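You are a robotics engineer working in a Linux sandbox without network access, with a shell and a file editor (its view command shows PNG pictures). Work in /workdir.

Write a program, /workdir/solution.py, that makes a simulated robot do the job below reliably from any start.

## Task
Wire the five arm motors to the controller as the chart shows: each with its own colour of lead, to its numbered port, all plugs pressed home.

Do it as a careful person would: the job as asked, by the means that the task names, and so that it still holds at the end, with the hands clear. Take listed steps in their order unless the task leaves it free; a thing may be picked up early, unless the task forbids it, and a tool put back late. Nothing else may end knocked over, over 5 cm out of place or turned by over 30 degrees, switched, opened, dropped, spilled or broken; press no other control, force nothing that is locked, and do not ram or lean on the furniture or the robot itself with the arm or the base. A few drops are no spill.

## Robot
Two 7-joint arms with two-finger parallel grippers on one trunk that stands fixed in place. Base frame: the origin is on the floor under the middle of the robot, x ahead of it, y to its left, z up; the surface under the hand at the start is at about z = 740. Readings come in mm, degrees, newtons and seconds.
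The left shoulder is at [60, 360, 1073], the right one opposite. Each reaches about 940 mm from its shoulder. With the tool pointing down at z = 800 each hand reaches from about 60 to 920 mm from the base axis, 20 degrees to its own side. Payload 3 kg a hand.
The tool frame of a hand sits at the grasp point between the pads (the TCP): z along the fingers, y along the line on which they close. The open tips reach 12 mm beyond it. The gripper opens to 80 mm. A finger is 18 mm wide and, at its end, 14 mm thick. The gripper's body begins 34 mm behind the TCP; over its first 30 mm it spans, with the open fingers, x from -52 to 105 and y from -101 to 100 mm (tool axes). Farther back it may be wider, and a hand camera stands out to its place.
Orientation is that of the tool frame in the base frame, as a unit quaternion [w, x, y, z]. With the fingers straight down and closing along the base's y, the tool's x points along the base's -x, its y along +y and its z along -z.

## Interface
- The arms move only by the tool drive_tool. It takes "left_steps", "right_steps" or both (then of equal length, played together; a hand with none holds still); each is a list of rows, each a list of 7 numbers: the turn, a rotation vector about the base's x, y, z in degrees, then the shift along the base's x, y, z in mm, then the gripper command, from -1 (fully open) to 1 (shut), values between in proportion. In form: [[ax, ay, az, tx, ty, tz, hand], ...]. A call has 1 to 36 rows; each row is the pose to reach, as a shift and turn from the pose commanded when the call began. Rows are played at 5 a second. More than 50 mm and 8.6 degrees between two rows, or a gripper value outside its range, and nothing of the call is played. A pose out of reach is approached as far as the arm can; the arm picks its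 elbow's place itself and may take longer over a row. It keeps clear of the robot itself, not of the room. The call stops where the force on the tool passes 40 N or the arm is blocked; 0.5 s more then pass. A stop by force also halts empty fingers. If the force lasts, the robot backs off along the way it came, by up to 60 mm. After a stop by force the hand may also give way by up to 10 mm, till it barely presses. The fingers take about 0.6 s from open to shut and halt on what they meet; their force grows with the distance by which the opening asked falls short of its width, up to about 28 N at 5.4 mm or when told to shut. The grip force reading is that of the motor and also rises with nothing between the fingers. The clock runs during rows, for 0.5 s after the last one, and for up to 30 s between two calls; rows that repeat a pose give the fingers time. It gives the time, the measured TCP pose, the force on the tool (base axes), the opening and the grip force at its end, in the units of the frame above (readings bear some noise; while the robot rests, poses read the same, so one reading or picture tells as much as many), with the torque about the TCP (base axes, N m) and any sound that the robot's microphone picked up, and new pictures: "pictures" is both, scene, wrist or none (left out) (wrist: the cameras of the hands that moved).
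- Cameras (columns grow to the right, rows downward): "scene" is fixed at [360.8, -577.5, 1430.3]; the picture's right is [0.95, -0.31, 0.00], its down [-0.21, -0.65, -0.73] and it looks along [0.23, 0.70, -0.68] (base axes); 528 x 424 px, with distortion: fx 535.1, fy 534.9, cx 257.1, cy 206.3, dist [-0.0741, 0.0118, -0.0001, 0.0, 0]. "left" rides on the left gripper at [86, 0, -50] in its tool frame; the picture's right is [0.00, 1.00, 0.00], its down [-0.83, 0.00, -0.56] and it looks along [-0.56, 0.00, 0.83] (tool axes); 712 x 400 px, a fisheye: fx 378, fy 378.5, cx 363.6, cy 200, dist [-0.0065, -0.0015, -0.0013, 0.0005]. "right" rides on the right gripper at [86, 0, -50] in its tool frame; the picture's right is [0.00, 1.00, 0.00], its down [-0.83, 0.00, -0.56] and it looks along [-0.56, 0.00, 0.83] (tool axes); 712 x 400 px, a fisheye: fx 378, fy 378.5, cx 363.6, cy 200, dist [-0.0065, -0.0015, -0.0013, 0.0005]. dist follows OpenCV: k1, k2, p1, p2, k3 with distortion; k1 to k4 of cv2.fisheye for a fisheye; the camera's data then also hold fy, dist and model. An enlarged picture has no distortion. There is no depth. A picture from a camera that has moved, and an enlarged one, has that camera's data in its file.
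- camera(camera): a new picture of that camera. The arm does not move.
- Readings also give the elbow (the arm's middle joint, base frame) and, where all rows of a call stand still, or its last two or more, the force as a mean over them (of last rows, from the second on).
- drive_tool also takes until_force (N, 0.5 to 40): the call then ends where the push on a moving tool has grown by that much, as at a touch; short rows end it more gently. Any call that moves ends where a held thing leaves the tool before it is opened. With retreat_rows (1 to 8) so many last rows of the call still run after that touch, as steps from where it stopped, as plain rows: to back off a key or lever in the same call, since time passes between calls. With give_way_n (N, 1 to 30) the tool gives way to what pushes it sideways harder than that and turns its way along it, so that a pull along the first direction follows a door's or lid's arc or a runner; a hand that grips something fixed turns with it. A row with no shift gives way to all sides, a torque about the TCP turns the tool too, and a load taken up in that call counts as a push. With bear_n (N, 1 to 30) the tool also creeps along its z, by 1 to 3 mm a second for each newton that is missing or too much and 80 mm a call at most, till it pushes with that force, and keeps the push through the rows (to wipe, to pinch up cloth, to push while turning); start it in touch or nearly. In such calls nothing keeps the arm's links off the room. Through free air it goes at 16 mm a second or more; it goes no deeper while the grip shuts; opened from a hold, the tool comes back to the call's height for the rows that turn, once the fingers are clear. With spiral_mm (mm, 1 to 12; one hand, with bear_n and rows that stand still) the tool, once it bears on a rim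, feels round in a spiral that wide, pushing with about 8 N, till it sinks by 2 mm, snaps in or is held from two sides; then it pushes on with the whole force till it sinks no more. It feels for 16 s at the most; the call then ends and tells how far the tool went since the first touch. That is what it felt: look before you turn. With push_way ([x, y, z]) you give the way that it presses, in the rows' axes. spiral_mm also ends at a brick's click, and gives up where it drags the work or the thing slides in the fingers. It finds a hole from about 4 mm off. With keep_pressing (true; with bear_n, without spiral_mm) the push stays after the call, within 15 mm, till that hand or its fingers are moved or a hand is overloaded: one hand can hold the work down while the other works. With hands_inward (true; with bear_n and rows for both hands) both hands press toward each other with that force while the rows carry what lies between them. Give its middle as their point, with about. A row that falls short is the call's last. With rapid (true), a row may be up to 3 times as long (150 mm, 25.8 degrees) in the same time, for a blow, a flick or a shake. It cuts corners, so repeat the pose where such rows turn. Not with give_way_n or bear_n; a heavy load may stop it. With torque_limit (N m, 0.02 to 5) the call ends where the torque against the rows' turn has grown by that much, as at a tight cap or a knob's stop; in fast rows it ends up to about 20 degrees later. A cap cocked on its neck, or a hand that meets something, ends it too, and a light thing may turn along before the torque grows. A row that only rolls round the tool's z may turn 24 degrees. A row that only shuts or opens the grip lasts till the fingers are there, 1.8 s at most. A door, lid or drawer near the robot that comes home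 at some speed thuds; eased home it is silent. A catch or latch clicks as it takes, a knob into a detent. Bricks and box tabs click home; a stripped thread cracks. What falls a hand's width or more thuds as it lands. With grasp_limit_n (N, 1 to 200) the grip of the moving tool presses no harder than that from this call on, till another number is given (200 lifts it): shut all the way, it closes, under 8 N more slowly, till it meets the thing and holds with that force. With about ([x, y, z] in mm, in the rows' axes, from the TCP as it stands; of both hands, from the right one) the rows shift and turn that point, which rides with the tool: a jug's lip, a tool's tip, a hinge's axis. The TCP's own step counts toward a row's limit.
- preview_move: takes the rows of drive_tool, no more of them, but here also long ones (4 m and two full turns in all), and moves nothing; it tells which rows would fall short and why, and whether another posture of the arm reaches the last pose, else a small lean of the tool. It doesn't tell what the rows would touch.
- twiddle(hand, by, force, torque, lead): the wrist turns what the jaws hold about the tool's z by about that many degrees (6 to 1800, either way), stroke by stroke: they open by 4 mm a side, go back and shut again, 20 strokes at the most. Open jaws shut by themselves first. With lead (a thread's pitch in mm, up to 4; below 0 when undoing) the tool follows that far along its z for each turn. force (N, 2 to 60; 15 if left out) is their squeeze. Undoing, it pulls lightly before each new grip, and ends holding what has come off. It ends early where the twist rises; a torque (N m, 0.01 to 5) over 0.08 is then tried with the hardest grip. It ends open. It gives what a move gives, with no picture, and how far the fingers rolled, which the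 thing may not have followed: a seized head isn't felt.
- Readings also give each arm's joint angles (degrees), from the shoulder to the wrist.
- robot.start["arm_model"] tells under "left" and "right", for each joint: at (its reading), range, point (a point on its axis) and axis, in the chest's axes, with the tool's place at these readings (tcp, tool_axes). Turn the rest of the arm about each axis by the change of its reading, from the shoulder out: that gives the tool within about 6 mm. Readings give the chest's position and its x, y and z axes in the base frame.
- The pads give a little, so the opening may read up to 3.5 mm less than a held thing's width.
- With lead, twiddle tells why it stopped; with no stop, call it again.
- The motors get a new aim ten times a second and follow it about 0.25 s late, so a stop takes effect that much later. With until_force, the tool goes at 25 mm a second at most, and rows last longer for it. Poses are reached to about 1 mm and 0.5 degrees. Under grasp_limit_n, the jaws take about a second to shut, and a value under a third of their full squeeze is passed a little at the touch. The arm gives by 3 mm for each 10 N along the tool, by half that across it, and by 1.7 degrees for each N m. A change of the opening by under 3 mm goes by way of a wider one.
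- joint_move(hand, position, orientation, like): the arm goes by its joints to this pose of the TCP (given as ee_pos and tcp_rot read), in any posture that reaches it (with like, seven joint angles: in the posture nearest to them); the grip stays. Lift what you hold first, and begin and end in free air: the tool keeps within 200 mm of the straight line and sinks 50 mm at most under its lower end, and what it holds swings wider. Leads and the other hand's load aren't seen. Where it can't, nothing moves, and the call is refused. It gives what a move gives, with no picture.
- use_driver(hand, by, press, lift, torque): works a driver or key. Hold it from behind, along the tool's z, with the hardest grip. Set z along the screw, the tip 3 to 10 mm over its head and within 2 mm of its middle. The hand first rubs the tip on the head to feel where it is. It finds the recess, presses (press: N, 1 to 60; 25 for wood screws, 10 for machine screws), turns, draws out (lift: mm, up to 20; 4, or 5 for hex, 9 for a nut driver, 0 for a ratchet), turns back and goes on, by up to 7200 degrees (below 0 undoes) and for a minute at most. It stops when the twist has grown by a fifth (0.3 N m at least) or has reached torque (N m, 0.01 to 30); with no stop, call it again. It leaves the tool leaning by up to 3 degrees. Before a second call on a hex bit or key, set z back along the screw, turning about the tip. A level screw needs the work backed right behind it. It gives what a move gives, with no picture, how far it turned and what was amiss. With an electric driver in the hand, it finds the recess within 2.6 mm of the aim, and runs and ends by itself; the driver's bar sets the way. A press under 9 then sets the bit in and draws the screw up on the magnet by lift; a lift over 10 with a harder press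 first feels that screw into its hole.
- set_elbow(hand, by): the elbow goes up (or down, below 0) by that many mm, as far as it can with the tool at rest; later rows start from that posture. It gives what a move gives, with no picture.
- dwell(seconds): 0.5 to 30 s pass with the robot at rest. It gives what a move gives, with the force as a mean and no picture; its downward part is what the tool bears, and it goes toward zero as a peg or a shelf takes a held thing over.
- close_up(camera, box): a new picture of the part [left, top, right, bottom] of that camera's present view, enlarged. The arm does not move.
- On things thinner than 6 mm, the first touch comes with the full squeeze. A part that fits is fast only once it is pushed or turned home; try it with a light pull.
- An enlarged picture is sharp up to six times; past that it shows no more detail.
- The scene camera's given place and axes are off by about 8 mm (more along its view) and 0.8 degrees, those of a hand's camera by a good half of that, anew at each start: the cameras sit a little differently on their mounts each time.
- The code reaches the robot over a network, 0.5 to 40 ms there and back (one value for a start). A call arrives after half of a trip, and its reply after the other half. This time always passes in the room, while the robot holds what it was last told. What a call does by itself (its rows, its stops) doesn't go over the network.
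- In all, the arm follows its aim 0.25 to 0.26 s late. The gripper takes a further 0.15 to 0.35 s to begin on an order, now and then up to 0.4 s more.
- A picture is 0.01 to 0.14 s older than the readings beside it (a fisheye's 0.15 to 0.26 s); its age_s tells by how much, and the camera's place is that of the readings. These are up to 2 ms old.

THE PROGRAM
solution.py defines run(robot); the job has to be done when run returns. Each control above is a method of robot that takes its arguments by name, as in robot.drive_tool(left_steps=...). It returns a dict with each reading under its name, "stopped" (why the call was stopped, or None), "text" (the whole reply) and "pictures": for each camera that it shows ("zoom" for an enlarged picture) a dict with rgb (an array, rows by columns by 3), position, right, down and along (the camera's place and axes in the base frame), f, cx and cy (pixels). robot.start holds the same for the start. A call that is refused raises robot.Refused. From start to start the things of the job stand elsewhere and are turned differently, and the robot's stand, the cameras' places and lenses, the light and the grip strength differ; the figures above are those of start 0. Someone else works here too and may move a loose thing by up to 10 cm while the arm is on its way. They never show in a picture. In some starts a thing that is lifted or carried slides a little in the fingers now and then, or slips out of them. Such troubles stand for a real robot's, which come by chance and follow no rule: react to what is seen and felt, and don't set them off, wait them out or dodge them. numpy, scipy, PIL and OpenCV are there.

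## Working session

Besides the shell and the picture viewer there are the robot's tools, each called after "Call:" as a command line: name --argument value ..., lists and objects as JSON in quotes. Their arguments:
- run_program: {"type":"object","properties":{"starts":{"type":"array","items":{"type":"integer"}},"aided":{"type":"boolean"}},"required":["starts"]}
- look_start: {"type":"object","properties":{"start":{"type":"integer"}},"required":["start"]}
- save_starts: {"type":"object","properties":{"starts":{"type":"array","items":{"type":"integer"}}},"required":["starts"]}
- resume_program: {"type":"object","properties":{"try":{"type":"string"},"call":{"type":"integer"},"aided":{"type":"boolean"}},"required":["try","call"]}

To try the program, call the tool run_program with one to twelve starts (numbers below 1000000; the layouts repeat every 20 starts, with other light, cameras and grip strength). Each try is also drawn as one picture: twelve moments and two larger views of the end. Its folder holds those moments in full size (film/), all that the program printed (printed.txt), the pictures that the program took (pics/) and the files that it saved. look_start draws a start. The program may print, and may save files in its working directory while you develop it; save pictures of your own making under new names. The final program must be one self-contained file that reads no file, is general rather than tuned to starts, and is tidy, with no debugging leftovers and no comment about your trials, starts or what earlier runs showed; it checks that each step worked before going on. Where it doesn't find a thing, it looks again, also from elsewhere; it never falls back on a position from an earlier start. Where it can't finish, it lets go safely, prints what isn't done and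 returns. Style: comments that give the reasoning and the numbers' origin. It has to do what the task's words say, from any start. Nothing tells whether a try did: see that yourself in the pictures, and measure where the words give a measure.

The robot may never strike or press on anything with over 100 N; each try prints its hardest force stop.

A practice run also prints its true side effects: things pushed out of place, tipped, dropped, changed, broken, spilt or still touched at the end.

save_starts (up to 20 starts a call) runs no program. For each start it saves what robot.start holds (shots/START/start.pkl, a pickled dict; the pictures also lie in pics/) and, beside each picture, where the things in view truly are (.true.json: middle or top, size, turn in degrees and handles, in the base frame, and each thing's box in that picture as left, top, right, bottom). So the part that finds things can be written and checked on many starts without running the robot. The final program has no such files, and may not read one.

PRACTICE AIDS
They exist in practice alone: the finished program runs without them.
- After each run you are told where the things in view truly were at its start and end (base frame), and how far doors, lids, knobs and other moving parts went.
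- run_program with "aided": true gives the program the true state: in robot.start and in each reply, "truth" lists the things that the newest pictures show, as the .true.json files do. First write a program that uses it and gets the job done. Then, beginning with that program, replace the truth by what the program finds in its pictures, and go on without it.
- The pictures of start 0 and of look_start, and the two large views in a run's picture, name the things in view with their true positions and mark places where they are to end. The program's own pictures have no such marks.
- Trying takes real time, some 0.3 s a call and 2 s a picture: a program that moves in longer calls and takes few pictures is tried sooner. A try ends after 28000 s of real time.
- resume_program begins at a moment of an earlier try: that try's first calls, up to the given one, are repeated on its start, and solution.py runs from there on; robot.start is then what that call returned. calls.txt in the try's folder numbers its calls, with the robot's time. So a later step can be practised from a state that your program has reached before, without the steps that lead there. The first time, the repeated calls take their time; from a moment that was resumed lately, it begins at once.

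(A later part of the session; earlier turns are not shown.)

View /workdir/m.png

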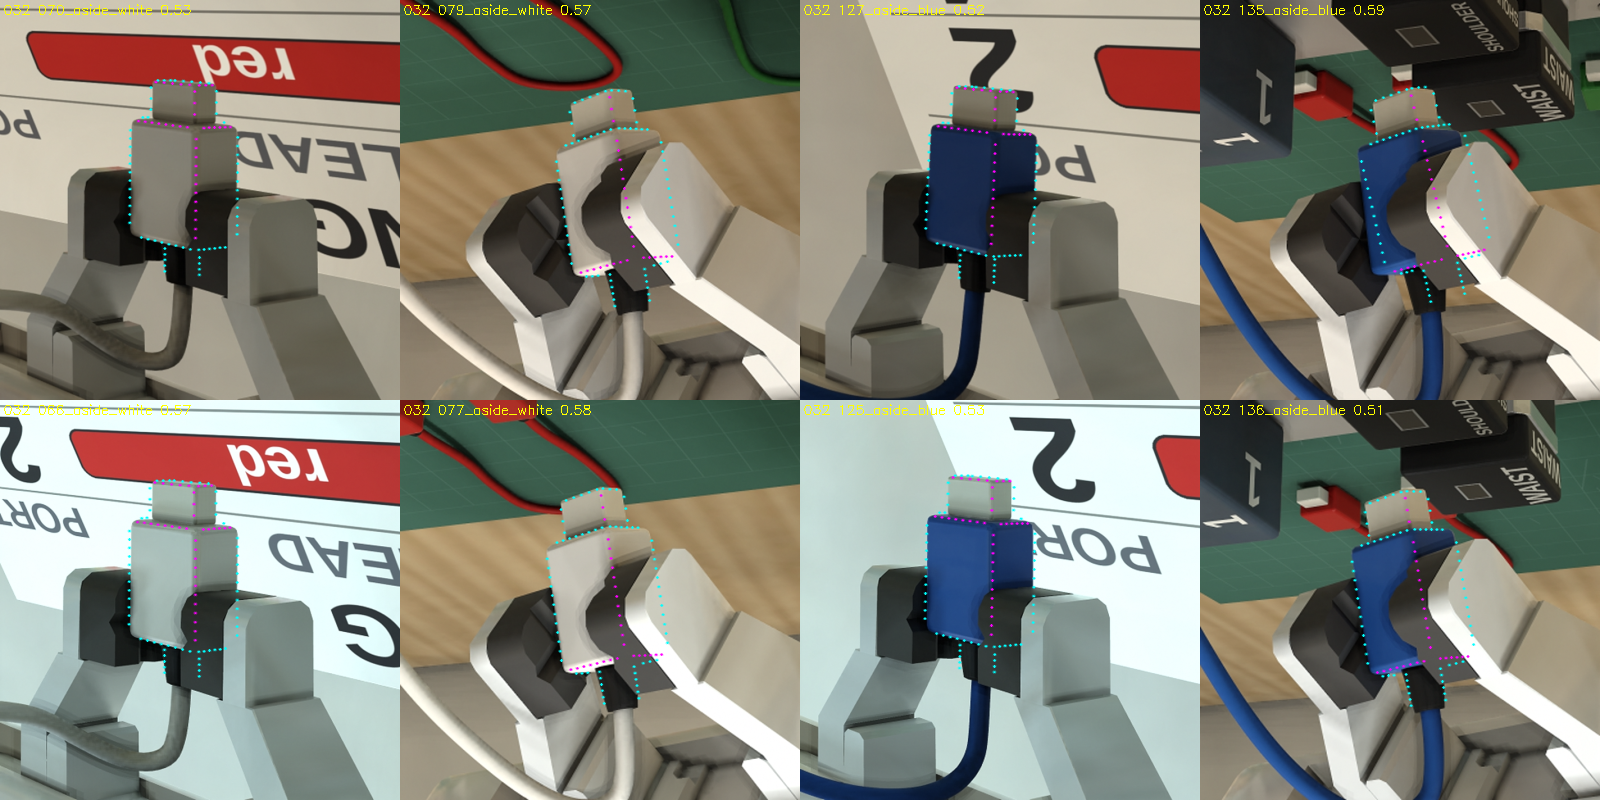

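```bash
cd /workdir && wc -l src/*.py && cat src/a_base.py
```

```text
  373 src/a_base.py
  213 src/b_plugs.py
  168 src/c_arms.py
  545 src/d_job.py
 1299 total
"""Wire five arm motors to their controller, as the chart on the table shows.

A lead lies flat, but its plugs go into the sockets from above, so both plugs need a new grip.
For each lead the arm that will reach its port is the "port hand", the other the "motor hand":

1. The port hand lifts the lead by one plug, so that the other plug hangs nose down.
2. The motor hand takes the hanging plug from the side and offers its rear to the port hand,
   which lets the first plug go and grips this one from behind.
3. The motor hand takes the plug that now hangs, slanting, so that it can set it from the front.
4. The port hand presses its plug into the port, then the motor hand its plug into the motor.

The next step always follows from what the hands are felt to hold, so a slip only sets the
sequence back. Lengths are in mm, angles in degrees. Sizes of things were measured in pictures.
"""
import itertools

import cv2
import numpy as np
from scipy.ndimage import uniform_filter1d
from scipy.optimize import least_squares, linear_sum_assignment
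from scipy.signal import fftconvolve
from scipy.spatial.transform import Rotation

HANDS = ('left', 'right')
SIDE = {'left': 1, 'right': -1}
OTHER = {'left': 'right', 'right': 'left'}
UP = np.array([0.0, 0.0, 1.0])
COLOURS = ('red', 'yellow', 'green', 'blue', 'white')
MOTORS = ('WAIST', 'SHOULDER', 'ELBOW', 'WRIST', 'GRIPPER')
PORTS = ('1', '2', '3', '4', '5')

# Board frame: origin in the rim of the middle motor's socket, x toward the controller, z up.
# Motors and ports both count from the left, 62 apart; the rims are 50 above the table.
SOCKETS = {name: np.array([x, 62.0 * (2 - row), 0.0])
           for x, names in ((0, MOTORS), (109, PORTS)) for row, name in enumerate(names)}
BOARD_HEIGHT = 50
TABLE_Z = 740

# Plug frame: origin in the body's front face, z along the nose, y across the 17 mm width.
BODY, NOSE = 24.0, 7.7


class Trouble(Exception):
    """A step did not work; the job goes on from whatever the hands still hold."""


# ---------------------------------------------------------------------------------- geometry

def unit(v):
    return v / (np.linalg.norm(v, axis=-1, keepdims=True) + 1e-12)


def turn(vector):
    return Rotation.from_rotvec(vector, degrees=True).as_matrix()


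def rotvec(R):
    return Rotation.from_matrix(R).as_rotvec(degrees=True)


def heading(angle):
    return np.array([np.cos(np.radians(angle)), np.sin(np.radians(angle)), 0.0])


def azimuth(v):
    return np.degrees(np.arctan2(v[1], v[0]))


def elevation(v):
    return np.degrees(np.arctan2(v[2], np.hypot(v[0], v[1])))


def wrap(angle, period=360):
    return (angle + period / 2) % period - period / 2


def aim(angle, pitch):
    """Tool axes for fingers that point toward an azimuth and down by pitch, the camera below."""
    ahead, t = heading(angle), np.radians(pitch)
    x, z = -UP * np.cos(t) - ahead * np.sin(t), ahead * np.cos(t) - UP * np.sin(t)
    return np.column_stack([x, np.cross(z, x), z])


def inward(hand):
    return -90 * SIDE[hand]


def grid(*axes):
    return np.stack(np.meshgrid(*axes, indexing='ij'), -1).astype(float)


class Pose:
    """A frame's origin p and axes R; calling it carries points out of that frame."""

    def __init__(self, p, R=np.eye(3)):
        self.p, self.R = np.array(p, float), R

    def __call__(self, points):
        return self.p + np.asarray(points) @ self.R.T

    def __matmul__(self, other):
        return Pose(self(other.p), self.R @ other.R)

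    def __add__(self, shift):
        return Pose(self.p + shift, self.R)

    def inverse(self):
        return Pose(-self.p @ self.R, self.R.T)

    def back(self, distance):
        return self + -distance * self.R[:, 2]


def depth_in(points, low, high):
    """How far points lie inside a box; below zero outside it."""
    return np.minimum(points - low, np.subtract(high, points)).min(-1)


# ---------------------------------------------------------------------------------- pictures

class View:
    """A picture with its camera. seat: the mount's error (shift, turn) in the camera's axes."""

    def __init__(self, picture, seat=np.zeros(6)):
        self.picture, self.rgb = picture, picture['rgb']
        axes = np.array([picture[k] for k in ('right', 'down', 'along')], float).T
        self.position = picture['position'] + axes @ seat[:3]
        self.axes = axes @ turn(seat[3:])
        self.focal = np.array([picture['f'], picture.get('fy', picture['f'])])
        self.centre = np.array([picture['cx'], picture['cy']])

    def project(self, points):
        X = (points - self.position) @ self.axes
        r = np.hypot(X[..., 0], X[..., 1]) + 1e-9
        k = self.picture.get('dist', (0, 0))
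        if self.picture.get('model') == 'fisheye':
            t = np.arctan2(r, X[..., 2])
            spread = t * np.polyval([k[3], k[2], k[1], k[0], 1], t * t)
        else:
            t = r / np.maximum(X[..., 2], 1e-3)
            spread = t * np.polyval([k[1], k[0], 1], np.minimum(t * t, 1))
        return self.centre + self.focal * X[..., :2] * (spread / r)[..., None]

    def ray(self, pixel):
        """The line of sight through a pixel of an enlarged (undistorted) picture."""
        return self.axes @ unit(np.r_[(pixel - self.centre) / self.focal, 1.0])

    def scale(self, point):
        """Pixels for each mm at that point."""
        return self.focal[0] / np.linalg.norm(point - self.position)

    def sample(self, image, points):
        """The image's values where the points appear; NaN outside it."""
        uv = self.project(points).astype(np.float32)
        values = cv2.remap(image.astype(np.float32, copy=False), uv.reshape(-1, *uv.shape[-2:]),
                           None, cv2.INTER_LINEAR, borderValue=(np.nan,) * 4)
        return values.reshape(uv.shape[:-1] + image.shape[2:])


def tint(rgb, colour):
    """How much each pixel has a lead's colour, 0 to 1. Ratios keep shade from mattering."""
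    r, g, b = np.moveaxis(rgb.astype(np.float32), -1, 0)
    total = r + g + b + 30
    # The second number is the excess that the lead's plastic shows. The other terms keep out
    # orange, bare wood and the mat's bluish green. White is what has no other colour.
    excess, full = {'red': (r - np.maximum(g, b) - 2 * np.abs(g - b), 0.3),
                    'yellow': (np.minimum(r, g) - b - 0.5 * np.abs(r - g) - 0.06 * total, 0.2),
                    'green': (g - np.maximum(r, b) - 0.7 * np.maximum(b - r, 0), 0.17),
                    'blue': (b - np.maximum(r, g) - 0.03 * total, 0.16),
                    'white': (total, 4)}[colour]
    return np.clip(excess / total / full, 0, 1)


def correlate(image, pattern):
    return fftconvolve(image, pattern[::-1, ::-1].conj(), 'valid').real


def blobs(mask, least_width):
    """Areas and centres (column, row) of the mask's parts that are at least that many px wide."""
    disc = cv2.getStructuringElement(cv2.MORPH_ELLIPSE, (int(least_width) | 1,) * 2)
    solid = cv2.morphologyEx(mask.astype(np.uint8), cv2.MORPH_OPEN, disc)
    _, _, stats, centres = cv2.connectedComponentsWithStats(solid)
    return zip(stats[1:, cv2.CC_STAT_AREA], centres[1:])


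# --------------------------------------------------------------------------- board and chart

MOTOR_ROW = ([-24, -145, -50], [18, 145, 0])
CONTROLLER = ([79, -148, -50], [133, 148, 0])


def search(points, rate, middle, span, steps):
    """The best rated upright pose for a pattern of points, and its rating.

    middle and span are x, y and yaw, steps the first grid's; finer grids follow round the best.
    """
    best, span, steps = (np.array(v, float) for v in (middle, span, steps))
    for _ in range(3):
        tried = best + grid(*map(np.arange, -span, span + 1e-6, steps)).reshape(-1, 3)
        turned = points @ turn(tried[:, 2:] * UP).transpose(0, 2, 1)
        score = np.nan_to_num(rate(turned + (tried * [1, 1, 0])[:, None]), nan=-1)
        best, span, steps = tried[score.argmax()], 2 * steps, steps / 3
    return Pose(best * [1, 1, 0], turn(best[2] * UP)), score.max()


def find_board(views):
    """The board's pose to about 15 mm: two rows whose tops are dark in every view."""
    rows = 62 * np.arange(-2, 3)
    # Pairs of points inside and outside an edge, off the print: both rears and both ends.
    edges = [(grid([7], rows), grid([28], rows)), (grid([118], rows), grid([146], rows))]
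    edges += [(grid([-4, 6, 104, 113, 122], [134 * end]), grid([-4, 6, 104, 113, 122], [160 * end]))
              for end in (-1, 1)]
    points = np.c_[np.concatenate([side.reshape(5, 2) for edge in edges for side in edge]),
                   np.full(40, TABLE_Z + BOARD_HEIGHT)]
    images = []
    for view in views:
        _, g, b = np.moveaxis(view.rgb + 10.0, -1, 0)
        light = np.log(np.clip(g, 55, 120)) + 2 * np.clip(1 - b / g, 0.05, 0.25)  # the mat counts as light
        images.append(cv2.GaussianBlur(light, (0, 0), 4))

    def rate(world):
        light = np.fmax.reduce([view.sample(image, world) for view, image in zip(views, images)])
        contrast = np.diff(light.reshape(-1, 4, 2, 5), axis=2)[:, :, 0]
        return contrast.mean((1, 2)) - 0.5 * contrast.std((1, 2))

    place, score = search(points, rate, [600, 0, 0], [204, 300, 30], [12, 12, 6])
    if score < 0.2:
        raise Trouble('the board is not in sight')
    return place + (TABLE_Z + BOARD_HEIGHT) * UP


def find_socket(view, place, radius, sizes=(1,)):
    """The middle of a socket's bright rim (9.1 x 14.3, 0.85 wide) near a pose, or None."""
    pitch = 0.25
    n = int(radius / pitch)
    plane = grid(np.arange(-26 - n, 27 + n), np.arange(-37 - n, 38 + n), [0])[:, :, 0] * pitch
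    flat = view.sample(view.rgb[..., 0], place(plane))
    if np.isnan(flat).mean() > 0.6:
        return None
    flat, scores = np.nan_to_num(flat).astype(float), []
    for size in sizes:
        outside = (np.abs(plane[n:-n, n:-n, :2]) / size - [4.55, 7.15]).max(-1)
        band = 1.0 * ((outside > -1) & (outside < 1.5))
        rim = np.clip(1.4 - np.abs(outside + 0.425) / 0.5, 0, 1)
        rim = band * (rim - np.average(rim, weights=band))
        spread = correlate(flat ** 2 + 1, band) - correlate(flat, band) ** 2 / band.sum()
        scores.append(correlate(flat, rim) / np.sqrt(spread * (rim ** 2).sum()))
    score = max(scores, key=np.max)
    i, j = np.unravel_index(score.argmax(), score.shape)
    if score[i, j] < 0.65 or not (0 < i < 2 * n and 0 < j < 2 * n):
        return None
    peak = [(c - a) / (2 * (2 * b - a - c) + 1e-9)
            for a, b, c in (score[i - 1:i + 2, j], score[i, j - 1:j + 2])]
    return place([(i + peak[0] - n) * pitch, (j + peak[1] - n) * pitch, 0])


def calibrate(board, pictures):
    """The board's exact pose and both cameras' seats, from (hand, picture) pairs of the board.

    A seat error turns with the hand and the board does not, which tells the two apart.
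    """
    def unpack(x):
        return (Pose(board.p + x[:3], turn(x[3] * UP) @ board.R),
                {'left': x[4:10], 'right': x[10:16]}, x[16:].reshape(-1, 3))

    def misses(x):
        place, seats, wobble = unpack(x)
        views = [View(picture, seats[hand]) for hand, picture in pictures]
        seen = [(view.project(place(rims[:, :3]) + shift) - rims[:, 3:]).ravel() / view.scale(place.p) / 0.12
                for view, shift, rims in zip(views, wobble, sightings)]
        # Rims are found to about 0.12, each picture's pose is off by about 0.4, and the table's
        # height is given.
        return np.concatenate(seen + [wobble.ravel() / 0.4, [x[2] / 0.4],
                                      x[4:16] / np.tile([8, 8, 8, 0.6, 0.6, 0.6], 2)])

    x = np.zeros(16 + 3 * len(pictures))
    # At first a camera may sit 12 mm too high or low, which changes a rim's size by 6 %.
    for radius, sizes in ((26, (0.95, 1, 1.05)), (4, (1,))):
        place, seats, _ = unpack(x)
        sightings = []
        for hand, picture in pictures:
            view = View(picture, seats[hand])
            rims = [(socket, find_socket(view, place @ Pose(socket), radius, sizes))
                    for socket in SOCKETS.values()]
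            sightings.append(np.reshape([[*socket, *view.project(rim)] for socket, rim in rims
                                         if rim is not None], (-1, 5)))
        if min(sum(len(rims) for (owner, _), rims in zip(pictures, sightings) if owner == hand)
               for hand in HANDS) < 8:
            raise Trouble('too few sockets are seen')
        for loss in ('soft_l1', 'cauchy'):
            x = least_squares(misses, x, loss=loss, f_scale=2, max_nfev=25).x
    return unpack(x)[:2]


# The chart is an A3 sheet that leans back by 28. Chart frame: origin under the middle of the
# sheet, x to the rear, y to the reader's left. ROWS are measured up the sheet.
SLOPE = np.array([np.sin(np.radians(28)), 0, np.cos(np.radians(28))])
ROWS = 209 - 44.5 * np.arange(5)


def on_sheet(right, up):
    across, along = np.meshgrid(right, up)
    return along[..., None] * SLOPE - across[..., None] * np.array([0, 1, 0])


def find_chart(views, board):
    """The chart's pose, by its column of colour bars and of digits on even paper."""
    ink = on_sheet([-50, -30, -10, 80, 100, 121, 165], ROWS).reshape(-1, 3)
    paper = np.concatenate([on_sheet([-203, -64, 137, 195], ROWS).reshape(-1, 3),
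                            on_sheet([-45, 35, 115], ROWS - 18).reshape(-1, 3),
                            on_sheet([-45, 115], ROWS + 18).reshape(-1, 3)])
    images = [cv2.GaussianBlur(np.log(view.rgb.min(-1) + 15.0), (0, 0), 1.5) for view in views]

    def rate(world):
        light = np.array([view.sample(image, world) for view, image in zip(views, images)])
        dark, even = np.split(np.nan_to_num(light, nan=4.0), [len(ink)], -1)
        return (even.mean(-1) - dark.mean(-1) - 0.5 * even.std(-1)).mean(0)

    table = (board.p[2] - BOARD_HEIGHT) * UP
    place, score = search(np.concatenate([ink, paper]) + table, rate,
                          [*board([270, 0, 0])[:2], 0], [140, 276, 30], [10, 12, 6])
    if score < 0.3:
        raise Trouble('the chart is not in sight')
    return place + table


def glyphs(ink, shape):
    """The ink's bounding box at a standard size, ready to be correlated."""
    rows, columns = np.flatnonzero(ink.sum(1) > 1), np.flatnonzero(ink.sum(0) > 1)
    if min(len(rows), len(columns)) < 3:
        return np.zeros(shape[0] * shape[1])
    box = ink[rows[0]:rows[-1] + 1, columns[0]:columns[-1] + 1].astype(np.float32)
    box = cv2.GaussianBlur(cv2.resize(box, shape, interpolation=cv2.INTER_AREA), (0, 0), 1.2)
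    return unit(box.ravel() - box.mean())


def likeness(cell, words, shape):
    """How well the print in a cell of the chart matches each of the words."""
    grey = np.nan_to_num(cell.mean(-1))
    seen = glyphs(grey < np.percentile(grey, [5, 90]).mean(), shape)
    # The chart's letters have no serifs, but its 1 has a foot.
    drawn = [cv2.putText(np.zeros((80, 400), np.uint8), word, (10, 62),
                         cv2.FONT_HERSHEY_COMPLEX if word == '1' else cv2.FONT_HERSHEY_SIMPLEX,
                         2, 1, 7) for word in words]
    return [seen @ glyphs(ink, shape) for ink in drawn]


def read_chart(views, chart):
    """[(motor, colour, port)]. Each value is used once, which settles doubtful ones."""
    scores = np.zeros((3, 5, 5))
    for view, (row, up) in itertools.product(views, enumerate(ROWS)):
        def cell(left, right, half):
            sheet = on_sheet(np.arange(left, right, 0.5), up - np.arange(-half, half, 0.5))
            return view.sample(view.rgb, chart(sheet))
        bar = np.nan_to_num(cell(85, 120, 6))
        scores[0, row] += likeness(cell(-202, -63, 16), MOTORS, (80, 14))
        scores[1, row] += [tint(bar, colour).mean() for colour in COLOURS]
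        scores[2, row] += likeness(cell(142, 190, 19), PORTS, (14, 20))
    picks = [linear_sum_assignment(score, maximize=True)[1] for score in scores]
    # Swapping any two rows' values must make the reading clearly worse.
    for score, pick in zip(scores / len(views), picks):
        chosen = score[:, pick]
        loss = chosen.diagonal() + chosen.diagonal()[:, None] - chosen - chosen.T
        if loss[~np.eye(5, dtype=bool)].min() < 0.1:
            raise Trouble('the chart cannot be read')
    return [(MOTORS[m], COLOURS[c], PORTS[p]) for m, c, p in zip(*picks)]


def chart_depth(points, chart):
    """How far points lie inside the chart's stand (420 wide, 193 deep, 265 high)."""
    local = chart.inverse()(points)
    behind = local[..., 0] * SLOPE[2] - local[..., 2] * SLOPE[0]
    return np.minimum(behind, depth_in(local, [0, -210, -50], [193, 210, 265]))
```

```bash
cd /workdir && cat src/b_plugs.py
```

```text
# ------------------------------------------------------------------------------------- plugs

# Body, nose and the cable's black boot as rounded boxes: middle, half sizes, radius of the edges.
PARTS = (([0, 0, -BODY / 2], [6.35, 8.65, BODY / 2 + 0.15], 2.2),
         ([0, 0, NOSE / 2 - 2], [3.3, 5.6, NOSE / 2 + 2.1], 1.0),
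         ([0, 0, -BODY - 3.5], [3.15, 3.15, 6.5], 3.15))
MIDDLE = [0, 0, -BODY / 2]


def plug_edges():
    """Places along all edges: the rounding's axis, its direction, both faces, radius, part."""
    rows = []
    for part, (middle, half, radius) in enumerate(PARTS):
        for a, b, c in ((0, 1, 2), (1, 2, 0), (2, 0, 1)):
            length = half[a] - radius - 0.5
            for sb, sc, t in itertools.product((-1, 1), (-1, 1), np.linspace(-1, 1, int(half[a]))):
                along, one, two = np.eye(3)[[a, b, c]] * [[1], [sb], [sc]]
                core = middle + along * t * length + one * (half[b] - radius) + two * (half[c] - radius)
                if length > 0 and (part != 1 or core[2] > 0.5):
                    rows.append((core, along, one, two, radius, part))
    return [np.array(column) for column in zip(*rows)]


EDGES = plug_edges()


def plug_outline(eyes):
    """Edge points, their normals across the line of sight and their weights, for each eye."""
    core, along, one, two, radius, part = EDGES
    sight = core - eyes[:, None]
    faces = ((sight * one).sum(-1) < 0).astype(int) + ((sight * two).sum(-1) < 0)
    normal = unit(np.cross(along, sight))
    normal *= np.sign((normal * (one + two)).sum(-1) + 1e-9)[..., None]
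    points = core + radius[:, None] * np.where((faces == 1)[..., None], normal, unit(one + two))
    # An edge with one face in view is an outline; with two it is a crease, which shows less.
    weight = ((faces == 1) + 0.3 * (faces == 2) * (part < 2)) * np.linalg.norm(
        np.cross(along, unit(sight)), axis=-1)
    for k, (middle, half, _) in enumerate(PARTS):
        ends = [(np.add(middle, np.multiply(half, end)) - points) / (eyes[:, None] - points + 1e-9)
                for end in (-1, 1)]
        weight *= (part == k) | (np.minimum(*ends).max(-1).clip(0) > np.maximum(*ends).min(-1))
    return points, normal, weight


def fit_plug(view, colour, seeds, slack, shows=None):
    """(score, pose) of the plug whose edges match the picture best; the score is their share.

    Each seed is drawn to ever nearer edges. slack: how far it is expected to be off, along and
    about the plug's axes. shows: tells which points are not covered by fingers or a socket.
    """
    p0, R0 = np.array([seed.p for seed in seeds]), np.array([seed.R for seed in seeds])
    p, R = p0, R0
    image = np.dstack([1.8 * np.log(view.rgb + np.float32(100)), 0.7 * tint(view.rgb, colour)])
    stiff = np.diag(1 / np.r_[slack[:3], np.radians(slack[3:])] ** 2)
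    steps = np.linspace(-1, 1, 14)
    between = (steps[1:] + steps[:-1]) / 2
    for reach, rounds, kept in ((4.5, 2, 40), (3, 2, 20), (2, 2, 10), (1.4, 2, 6), (1, 2, 6), (0.7, 3, 1)):
        reach = max(reach, 3.5 / view.scale(p[0]))  # an edge is some 3 px wide
        blurred = cv2.GaussianBlur(image, (0, 0), max(0.5, 0.08 * reach * view.scale(p[0])))
        for _ in range(rounds):
            points, normal, weight = plug_outline(np.einsum('sji,sj->si', R, view.position - p))
            world, across = p[:, None] + points @ R.transpose(0, 2, 1), normal @ R.transpose(0, 2, 1)
            if shows:
                weight *= shows(world)
            profile = view.sample(blurred, world[:, :, None] + across[:, :, None] * reach * steps[:, None])
            jump = np.nan_to_num(np.linalg.norm(np.diff(profile, axis=2), axis=-1))
            faint = 0.02 + 4 * np.percentile(jump, 25)  # less than this is shading or grain
            jump = np.maximum(jump - np.median(jump, axis=-1, keepdims=True), 0)
            best = (np.sqrt(jump) * np.exp(-between ** 2)).argmax(-1).clip(1, len(between) - 2)
            a, b, c = (np.take_along_axis(jump, best[..., None] + k, -1)[..., 0] for k in (-1, 0, 1))
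            offset = reach * (between[best] + (steps[1] - steps[0]) * (c - a) / (a + b + c + 1e-6))
            clear = weight * (1 - 1 / (1 + ((a + b + c) / faint) ** 2))
            J = np.concatenate([normal, np.cross(points, normal)], -1)
            drift = np.c_[np.einsum('sji,sj->si', R, p - p0), np.radians(rotvec(R0.transpose(0, 2, 1) @ R))]
            miss = offset
            for width in (0.6, 0.3, 0.2):
                trust = clear / (1 + (miss / (width * reach)) ** 2) ** 2 / (0.7 * reach) ** 2
                JW = J.transpose(0, 2, 1) * trust[:, None]
                move = np.linalg.solve(JW @ J + stiff,
                                       JW @ offset[..., None] - stiff @ drift[..., None])[..., 0]
                miss = offset - np.einsum('ski,si->sk', J, move)
            p, R = p + np.einsum('sij,sj->si', R, move[:, :3]), R @ turn(np.degrees(move[:, 3:]))
        score = (clear * np.exp(-(miss / (0.3 * reach)) ** 2)).sum(1) / (weight.sum(1) + 1)
        p, R, p0, R0 = (array[np.argsort(-score)[:kept]] for array in (p, R, p0, R0))
    return score.max(), Pose(p[0], R[0])


def hanging_plug(view, colour, guess, spread=1):
    """(score, pose) of a plug that hangs somewhere in the view, about as the guess does.

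    White plugs hardly differ from a wall, but their edges are sharp. So outlines of many
    attitudes and sizes are slid over the directions of the picture's edges, to seed the fit.
    """
    middle = guess(MIDDLE)
    shrink = 0.8 / view.scale(middle)  # to 1.25 mm a pixel
    image = cv2.GaussianBlur(np.log(view.rgb + np.float32(20)), (0, 0), 1.2)
    # As a squared complex number a gradient keeps its direction and loses its sign.
    field = ((cv2.Scharr(image, -1, 1, 0) + 1j * cv2.Scharr(image, -1, 0, 1)) ** 2).sum(2)
    field /= abs(field) + 12 * np.median(abs(field)) + 0.01
    field = cv2.resize(np.dstack([field.real, field.imag, abs(field), tint(view.rgb, colour)]),
                       None, None, shrink, shrink, cv2.INTER_AREA)
    # A body is plain, unlike a poster, or has more of its colour than the thin cable can show.
    likely = np.maximum(1 - cv2.medianBlur(np.uint8(255 * field[..., 2]), 11) / 255,
                        2 * cv2.blur(field[..., 3], (11, 11)) - 0.5)[5:-5, 5:-5]
    field = np.pad(cv2.GaussianBlur(field[..., :2], (0, 0), 0.9) @ np.complex64([1, 1j]), 20)
    field /= abs(field) + 0.15  # or the cable, which is all edge, would outshine the plug
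    sight = middle - view.position
    level = unit(np.cross(sight, UP))
    poses, matches = [], []
    for far, yaw, sway, nod in itertools.product(
            1.13 ** np.arange(-1 - spread, 2 + spread), (0, 45, 90, 135),
            12 * np.arange(-1 - 2 * spread, 2 + 2 * spread), 20 * np.arange(-0.5 - spread, 1 + spread)):
        R = turn(sway * np.cross(level, UP) + nod * level) @ turn(yaw * UP) @ guess.R
        pose = Pose(view.position + far * sight, R).back(-BODY / 2)
        points, normal, weight = (part[0] for part in plug_outline(pose.inverse()([view.position])))
        at = view.project(pose(points))
        across = unit(view.project(pose(points + 0.1 * normal)) - at) @ [1, 1j]
        pattern = np.zeros((51, 51), np.complex64)
        column, row = np.rint((at - view.project(middle)) * shrink + 25).astype(int).clip(0, 50).T
        weight = weight * (2 - EDGES[1][:, 2])  # crosswise edges tell it from cable and wood grain
        np.add.at(pattern, (row, column), across ** 2 * weight / np.sqrt(weight.sum()))
        poses.append(pose)
        matches.append(correlate(field, pattern))
    # A lamp or a finger may match best, so the seeds are shared out among several places.
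    pixels, seeds = grid(*map(np.arange, likely.shape)), []
    off = np.linalg.norm(pixels - view.project(middle)[::-1] * shrink + 5, axis=-1)
    matches = matches * np.float32(likely * np.exp(-(off / 110) ** 2))  # it seldom hangs over 50 from the guess
    for share in (40, 20, 15, 10, 10):
        near = np.linalg.norm(pixels - pixels.reshape(-1, 2)[matches.max(0).argmax()], axis=-1) < 18
        for k in np.argsort(-matches[:, near].max(1))[:share]:
            ray = view.ray((pixels[near][matches[k, near].argmax(), ::-1] + 25.5 - 20) / shrink)
            swing = turn(np.degrees(np.cross(unit(sight), ray)))
            seeds.append(Pose(view.position, swing) @ (poses[k] + -view.position))
        matches[:, near] = 0

    def fit(seeds, turn_slack):
        score, plug = fit_plug(view, colour, seeds, [12, 12, 12, 15, 15, turn_slack])
        return score * (1 if is_colour(body_colour(view, plug), colour) else 0.7), plug

    fits = [fit(seeds, 25)]
    # A plug turned the other way has much the same outline, so all turns get a second chance.
    first = fits[0][1]
    fits.append(fit([first @ Pose([0, 0, 0], turn(yaw * UP)) + far * (first.p - view.position)
                     for yaw in range(0, 180, 15) for far in (-0.05, 0, 0.05)], 15))
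    # Few true fits score under 0.62; then the search is widened once.
    if spread == 1 and max(score for score, _ in fits) < 0.62:
        fits.append(hanging_plug(view, colour, guess, 2))
    return max(fits, key=lambda fit: fit[0])


def held_plug(view, colour, tool, last, slack, shifts=(0,), tilts=(0,)):
    """(score, pose) of a plug between the pads; it can only have slid or turned in their plane."""
    def shows(points):
        # The pads dent the outline, and the fingers hide what lies behind them.
        ways = np.multiply.outer(np.arange(0, 40, 3), unit(view.position - points))
        sight = tool.inverse()(points + ways)
        sight[..., 1] = abs(sight[..., 1])
        return ((depth_in(sight, [-11, 7, -99], [11, 25, 13]).max(0) < 0)
                & np.isfinite(view.sample(view.rgb[..., 0], points)))

    seeds = [tool @ (last + [x, 0, z]) @ Pose(MIDDLE, turn([0, tilt, 0])).back(-BODY / 2)
             for x, z, tilt in itertools.product(shifts, shifts, tilts)]
    return fit_plug(view, colour, seeds, slack, shows)


def body_colour(view, plug):
    """The mean colour of a plug's body."""
    return view.sample(view.rgb, plug(grid([-2, 2], [-3, 0, 3], [-16, -12, -8]))).mean((0, 1, 2))


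def is_colour(rgb, colour):
    return max(COLOURS, key=lambda other: tint(rgb, other)) == colour


def lying_plugs(view, colour, surface):
    """[(score, pose)] of that colour's plugs whose middles lie on a 1 mm grid of points.

    Laid on that surface, a body's blob is centred whatever the viewpoint. White is brighter than
    mat and wood in its weakest channel, at a level that depends on the exposure.
    """
    flat, levels = ((view.sample(view.rgb.min(-1), surface), (55, 72, 94, 122, 158, 205)) if colour == 'white'
                    else (view.sample(tint(view.rgb, colour), surface), (0.3, 0.55)))
    middles, found = [np.divide(flat.shape, 2)], []  # the grid is laid round the likeliest place
    for level in levels:
        for area, (j, i) in blobs(flat > level, 9):
            if 200 < area < 1300 and all(np.hypot(i - k, j - m) > 4 for k, m in middles):
                middles.append((i, j))
    for middle in (surface[int(i), int(j)] for i, j in middles if np.isfinite(flat[int(i), int(j)])):
        seeds = [Pose(middle, aim(angle, 0)).back(back - BODY / 2)
                 for angle in range(0, 360, 20) for back in (-2, 3, 8)]
        score, plug = fit_plug(view, colour, seeds, [0.5, 8, 8, 20, 2, 2])
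        body = body_colour(view, plug @ Pose([-3, 0, 0]))
        boot = view.sample(view.rgb, plug(grid([-2], [-1.5, 0, 1.5], [-27, -29, -31]))).max(-1).min()
        # With colour and black boot, plugs score over 0.85 and patches of mat or wood about 0.55.
        score += 0.3 * tint(body, colour) + 0.25 * min(np.log((body.max() + 10) / (boot + 10)), 1.5)
        if score > 0.8 and is_colour(body, colour):
            found.append((score, plug))
    return found


def is_home(view, colour, home):
    """Whether that colour's plug sits in a socket; None where cables hide it too much to tell."""
    if find_socket(view, home, 4) is not None:
        return False
    # A plug that is not latched stands 6 proud. Chance fits score up to 0.25.
    score, plug = fit_plug(view, colour, [home.back(proud) for proud in (0, 3.5, 7)], [1, 1, 4, 2, 2, 2],
                           lambda points: points[..., 2] > home.p[2] + 0.5)
    proud = plug.p[2] - home.p[2]
    if is_colour(body_colour(view, plug), colour) and score > (0.3 if proud < 3.5 else 0.42):
        return bool(proud < 3.5)
    return None
```

```bash
cd /workdir && cat src/c_arms.py
```

```text
# -------------------------------------------------------------------------------------- arms

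def reach_left(hand, pose):
    """How far the arm is from being stretched out at a pose; the lengths are the arm model's."""
    way = pose.back(207).p - [60, 360 * SIDE[hand], 1073]
    along = way @ pose.R[:, 2]
    # The last joint lets the hand point from 209 inward to 119 outward of the arm's direction;
    # 10 of that are kept for a hand that leans.
    swing = wrap((azimuth(pose.R[:, 1]) - 90 - azimuth(way)) * SIDE[hand] + 45)
    return min(719 - np.hypot(along, np.linalg.norm(way - along * pose.R[:, 2]) - 88),
               3 * (154 - abs(swing)))


def hand_points(opening):
    """Points on the fingers, and on body, camera and wrist, in the tool's frame."""
    faces = np.outer([-1, 1], opening / 2 + np.array([0, 14])).ravel()
    fingers = grid([-9, 0, 9], faces, [12, 6, 0, -10])
    bulk = [grid(np.linspace(-32, 32, 7), np.linspace(-100, 100, 15), [-34]),
            grid([-32, 32], [-100, 100], [-100]), grid([-52], [-35, 0, 35], [-53, -89]),
            grid([83, 111], [-14, 14], [-56, -84]), grid([-50, 0, 50], [-50, 0, 50], [-140, -200])]
    return fingers.reshape(-1, 3), np.concatenate([part.reshape(-1, 3) for part in bulk])


def rows_for(start, poses):
    return [[*rotvec(pose.R @ start.R.T), *(pose.p - start.p)] for pose in poses]


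class Arms:
    """Moves, grips, pictures and sounds of both arms."""

    def __init__(self, robot):
        self.robot, self.reading = robot, robot.start
        self.opening = dict.fromkeys(HANDS, 80)
        self.seats = dict.fromkeys(HANDS, np.zeros(6))
        self.first = {hand: (self.pose(hand), robot.start['pictures'][hand]) for hand in HANDS}
        self.sounds, self.shut = [], set()
        self.asked = {hand: self.pose(hand).p for hand in HANDS}

    def pose(self, hand):
        w, *xyz = self.reading[hand + '_tcp_rot']
        return Pose(self.reading[hand + '_ee_pos'], Rotation.from_quat([*xyz, w]).as_matrix())

    def width(self, hand):
        return self.reading[hand + '_gripper_width']

    def force(self, hand):
        return self.reading[hand + '_ft_force']

    def drive(self, rows, **options):
        """Play each hand's rows (turn and shift); returns why the call was stopped, or None."""
        steps = {hand + '_steps': [[*map(float, row), 1 - self.opening[hand] / 40] for row in rows[hand]]
                 for hand in rows}
        gripping = [hand for hand in self.shut if self.width(hand) > 10]
        self.reading = self.robot.drive_tool(**steps, **options)
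        for line in self.reading['text'].splitlines():
            if line.startswith('heard'):
                self.sounds += [sound for sound in ('snap', 'pop') if sound in line]
        stop = self.reading['stopped']
        for hand in rows:
            self.asked[hand] = (self.pose(hand).p if stop or 'bear_n' in options
                                else self.asked[hand] + rows[hand][-1][3:])
        if any(self.width(hand) < 10 for hand in gripping):
            raise Trouble('a plug slipped from the fingers')
        return stop

    def go(self, *legs, step=45, rest=1, gentle=False, **options):
        """Move through legs, each {hand: pose}, by step mm a row; True if a touch ended it.

        The joints stick within a millimetre or two of their aim, at random, so the start is
        taken half way between where the hand was sent and where it is.
        Yaw is interpolated within the wrist's range and never the short way across its stop.
        A gentle path is averaged over five rows, one swing of a hanging lead, which calms it.
        """
        def state(hand, pose):
            yaw, roll, pitch = Rotation.from_matrix(pose.R @ aim(0, 0).T).as_euler('ZXY', degrees=True)
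            return np.r_[pose.p, wrap(yaw + 70 * SIDE[hand]), roll, pitch]

        def pose_of(hand, values):
            R = Rotation.from_euler('ZXY', values[3:] - [70 * SIDE[hand], 0, 0], degrees=True)
            return Pose(values[:3], R.as_matrix() @ aim(0, 0))

        hands = [hand for hand in HANDS if any(hand in leg for leg in legs)]
        for hand in hands:
            self.asked[hand] = (self.asked[hand] + self.pose(hand).p) / 2
        corners = [{hand: Pose(self.asked[hand], self.pose(hand).R) for hand in hands}]
        for leg in legs:
            corners.append({**corners[-1], **leg})
        states = np.array([[state(hand, corner[hand]) for hand in hands] for corner in corners])
        change = np.diff(states, axis=0)
        # A row may be 50 mm and 8.6 degrees long; the first and last two are eased.
        times = np.r_[0, np.maximum(np.linalg.norm(change[..., :3], axis=-1) / step,
                                    np.linalg.norm(change[..., 3:], axis=-1) / 7).max(1).cumsum()]
        speeds = np.r_[0.25, 0.6, np.ones(int(times[-1])), 0.6, 0.25] if times[-1] > 1 else np.ones(1)
        ticks = times[-1] * np.r_[0, speeds.cumsum() / speeds.sum(), np.ones(rest)]
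        states = np.apply_along_axis(lambda column: np.interp(ticks, times, column), 0, states)
        if gentle:
            states = uniform_filter1d(states, 5, axis=0, mode='nearest', origin=2)
        paths = {hand: [pose_of(hand, values) for values in states[:, k]] for k, hand in enumerate(hands)}
        for k in range(0, len(ticks) - 1, 36):
            stop = self.drive({hand: rows_for(path[k], path[k + 1:k + 37]) for hand, path in paths.items()},
                              **options)
            if stop and 'as much as was asked' in stop:
                return True
            if stop:
                # The way the arms came is the only one that is known to be free.
                k = min(range(len(ticks)), key=lambda k: sum(sum(self.miss(hand, paths[hand][k])) for hand in hands))
                self.drive({hand: rows_for(self.pose(hand), path[k::-1][:4]) for hand, path in paths.items()})
                raise Trouble(stop)
        if not options and any(self.miss(hand, corners[-1][hand])[0] > 12 for hand in hands):
            raise Trouble('an arm fell short')
        return False

    def miss(self, hand, goal):
        pose = self.pose(hand)
        return np.linalg.norm(goal.p - pose.p), np.linalg.norm(rotvec(goal.R @ pose.R.T))

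    def settle(self, hand, goal, within):
        """Correct the pose until it reads right, but never against a touch (noise is under 2 N)."""
        for _ in range(6):
            shift, angle = self.miss(hand, goal)
            if (shift < within and angle < within + 0.3) or np.linalg.norm(self.force(hand)) > 3:
                break
            self.go({hand: goal}, step=15, rest=0)

    def creep(self, hand, goal):
        """The last stretch of a way. A touch just short of the goal will do, an earlier one not."""
        if not self.go({hand: goal}, step=5, rest=0, until_force=7):
            self.settle(hand, goal, 1.3)
        elif self.miss(hand, goal)[0] > 5:
            raise Trouble('the hand touched something')

    def jaws(self, hand, opening):
        """Set the opening (0 grips) and return the width that the fingers come to."""
        self.opening[hand] = opening
        self.shut.discard(hand)
        self.drive({hand: np.zeros((1, 6))})
        if not opening:
            self.shut.add(hand)
        return self.width(hand)

    def untwist(self):
        """Left to itself an arm winds round: its elbow toward a wall, its wrist over to a stop.

        Meanwhile the hand strays by up to 110, so it has to be that high over the board.
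        """
        for hand in HANDS:
            joints = self.reading[hand + '_joint angles']
            like = [joints[0] + joints[2] - 15, joints[1], 15, *joints[3:]]
            if abs(joints[4]) > 120 and joints[5] < 0:
                like[4:] = wrap(joints[4] + 180), -joints[5], wrap(joints[6] + 225) - 45
            if np.abs(np.subtract(like, joints)).max() > 25 and self.pose(hand).p[2] > 900:
                self.reading = self.robot.joint_move(hand=hand, position=self.reading[hand + '_ee_pos'],
                                                     orientation=self.reading[hand + '_tcp_rot'], like=like)

    def look(self, hand):
        return View(self.robot.camera(camera=hand)['pictures'][hand], self.seats[hand])

    def zoom(self, hand, point, radius):
        """An enlarged view round a point. The camera rides on the hand, so any picture aims it."""
        tool, picture = self.first[hand]
        view, point = View(picture, self.seats[hand]), (tool @ self.pose(hand).inverse())(point)
        size = np.array(view.rgb.shape[1::-1])
        half = min(radius * view.scale(point), size[1] / 2)
        centre = view.project(point).clip(half, size - half)
        reply = self.robot.close_up(camera=hand, box=[int(v) for v in (*centre - half, *centre + half)])
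        return View(reply['pictures']['zoom'], self.seats[hand])
```

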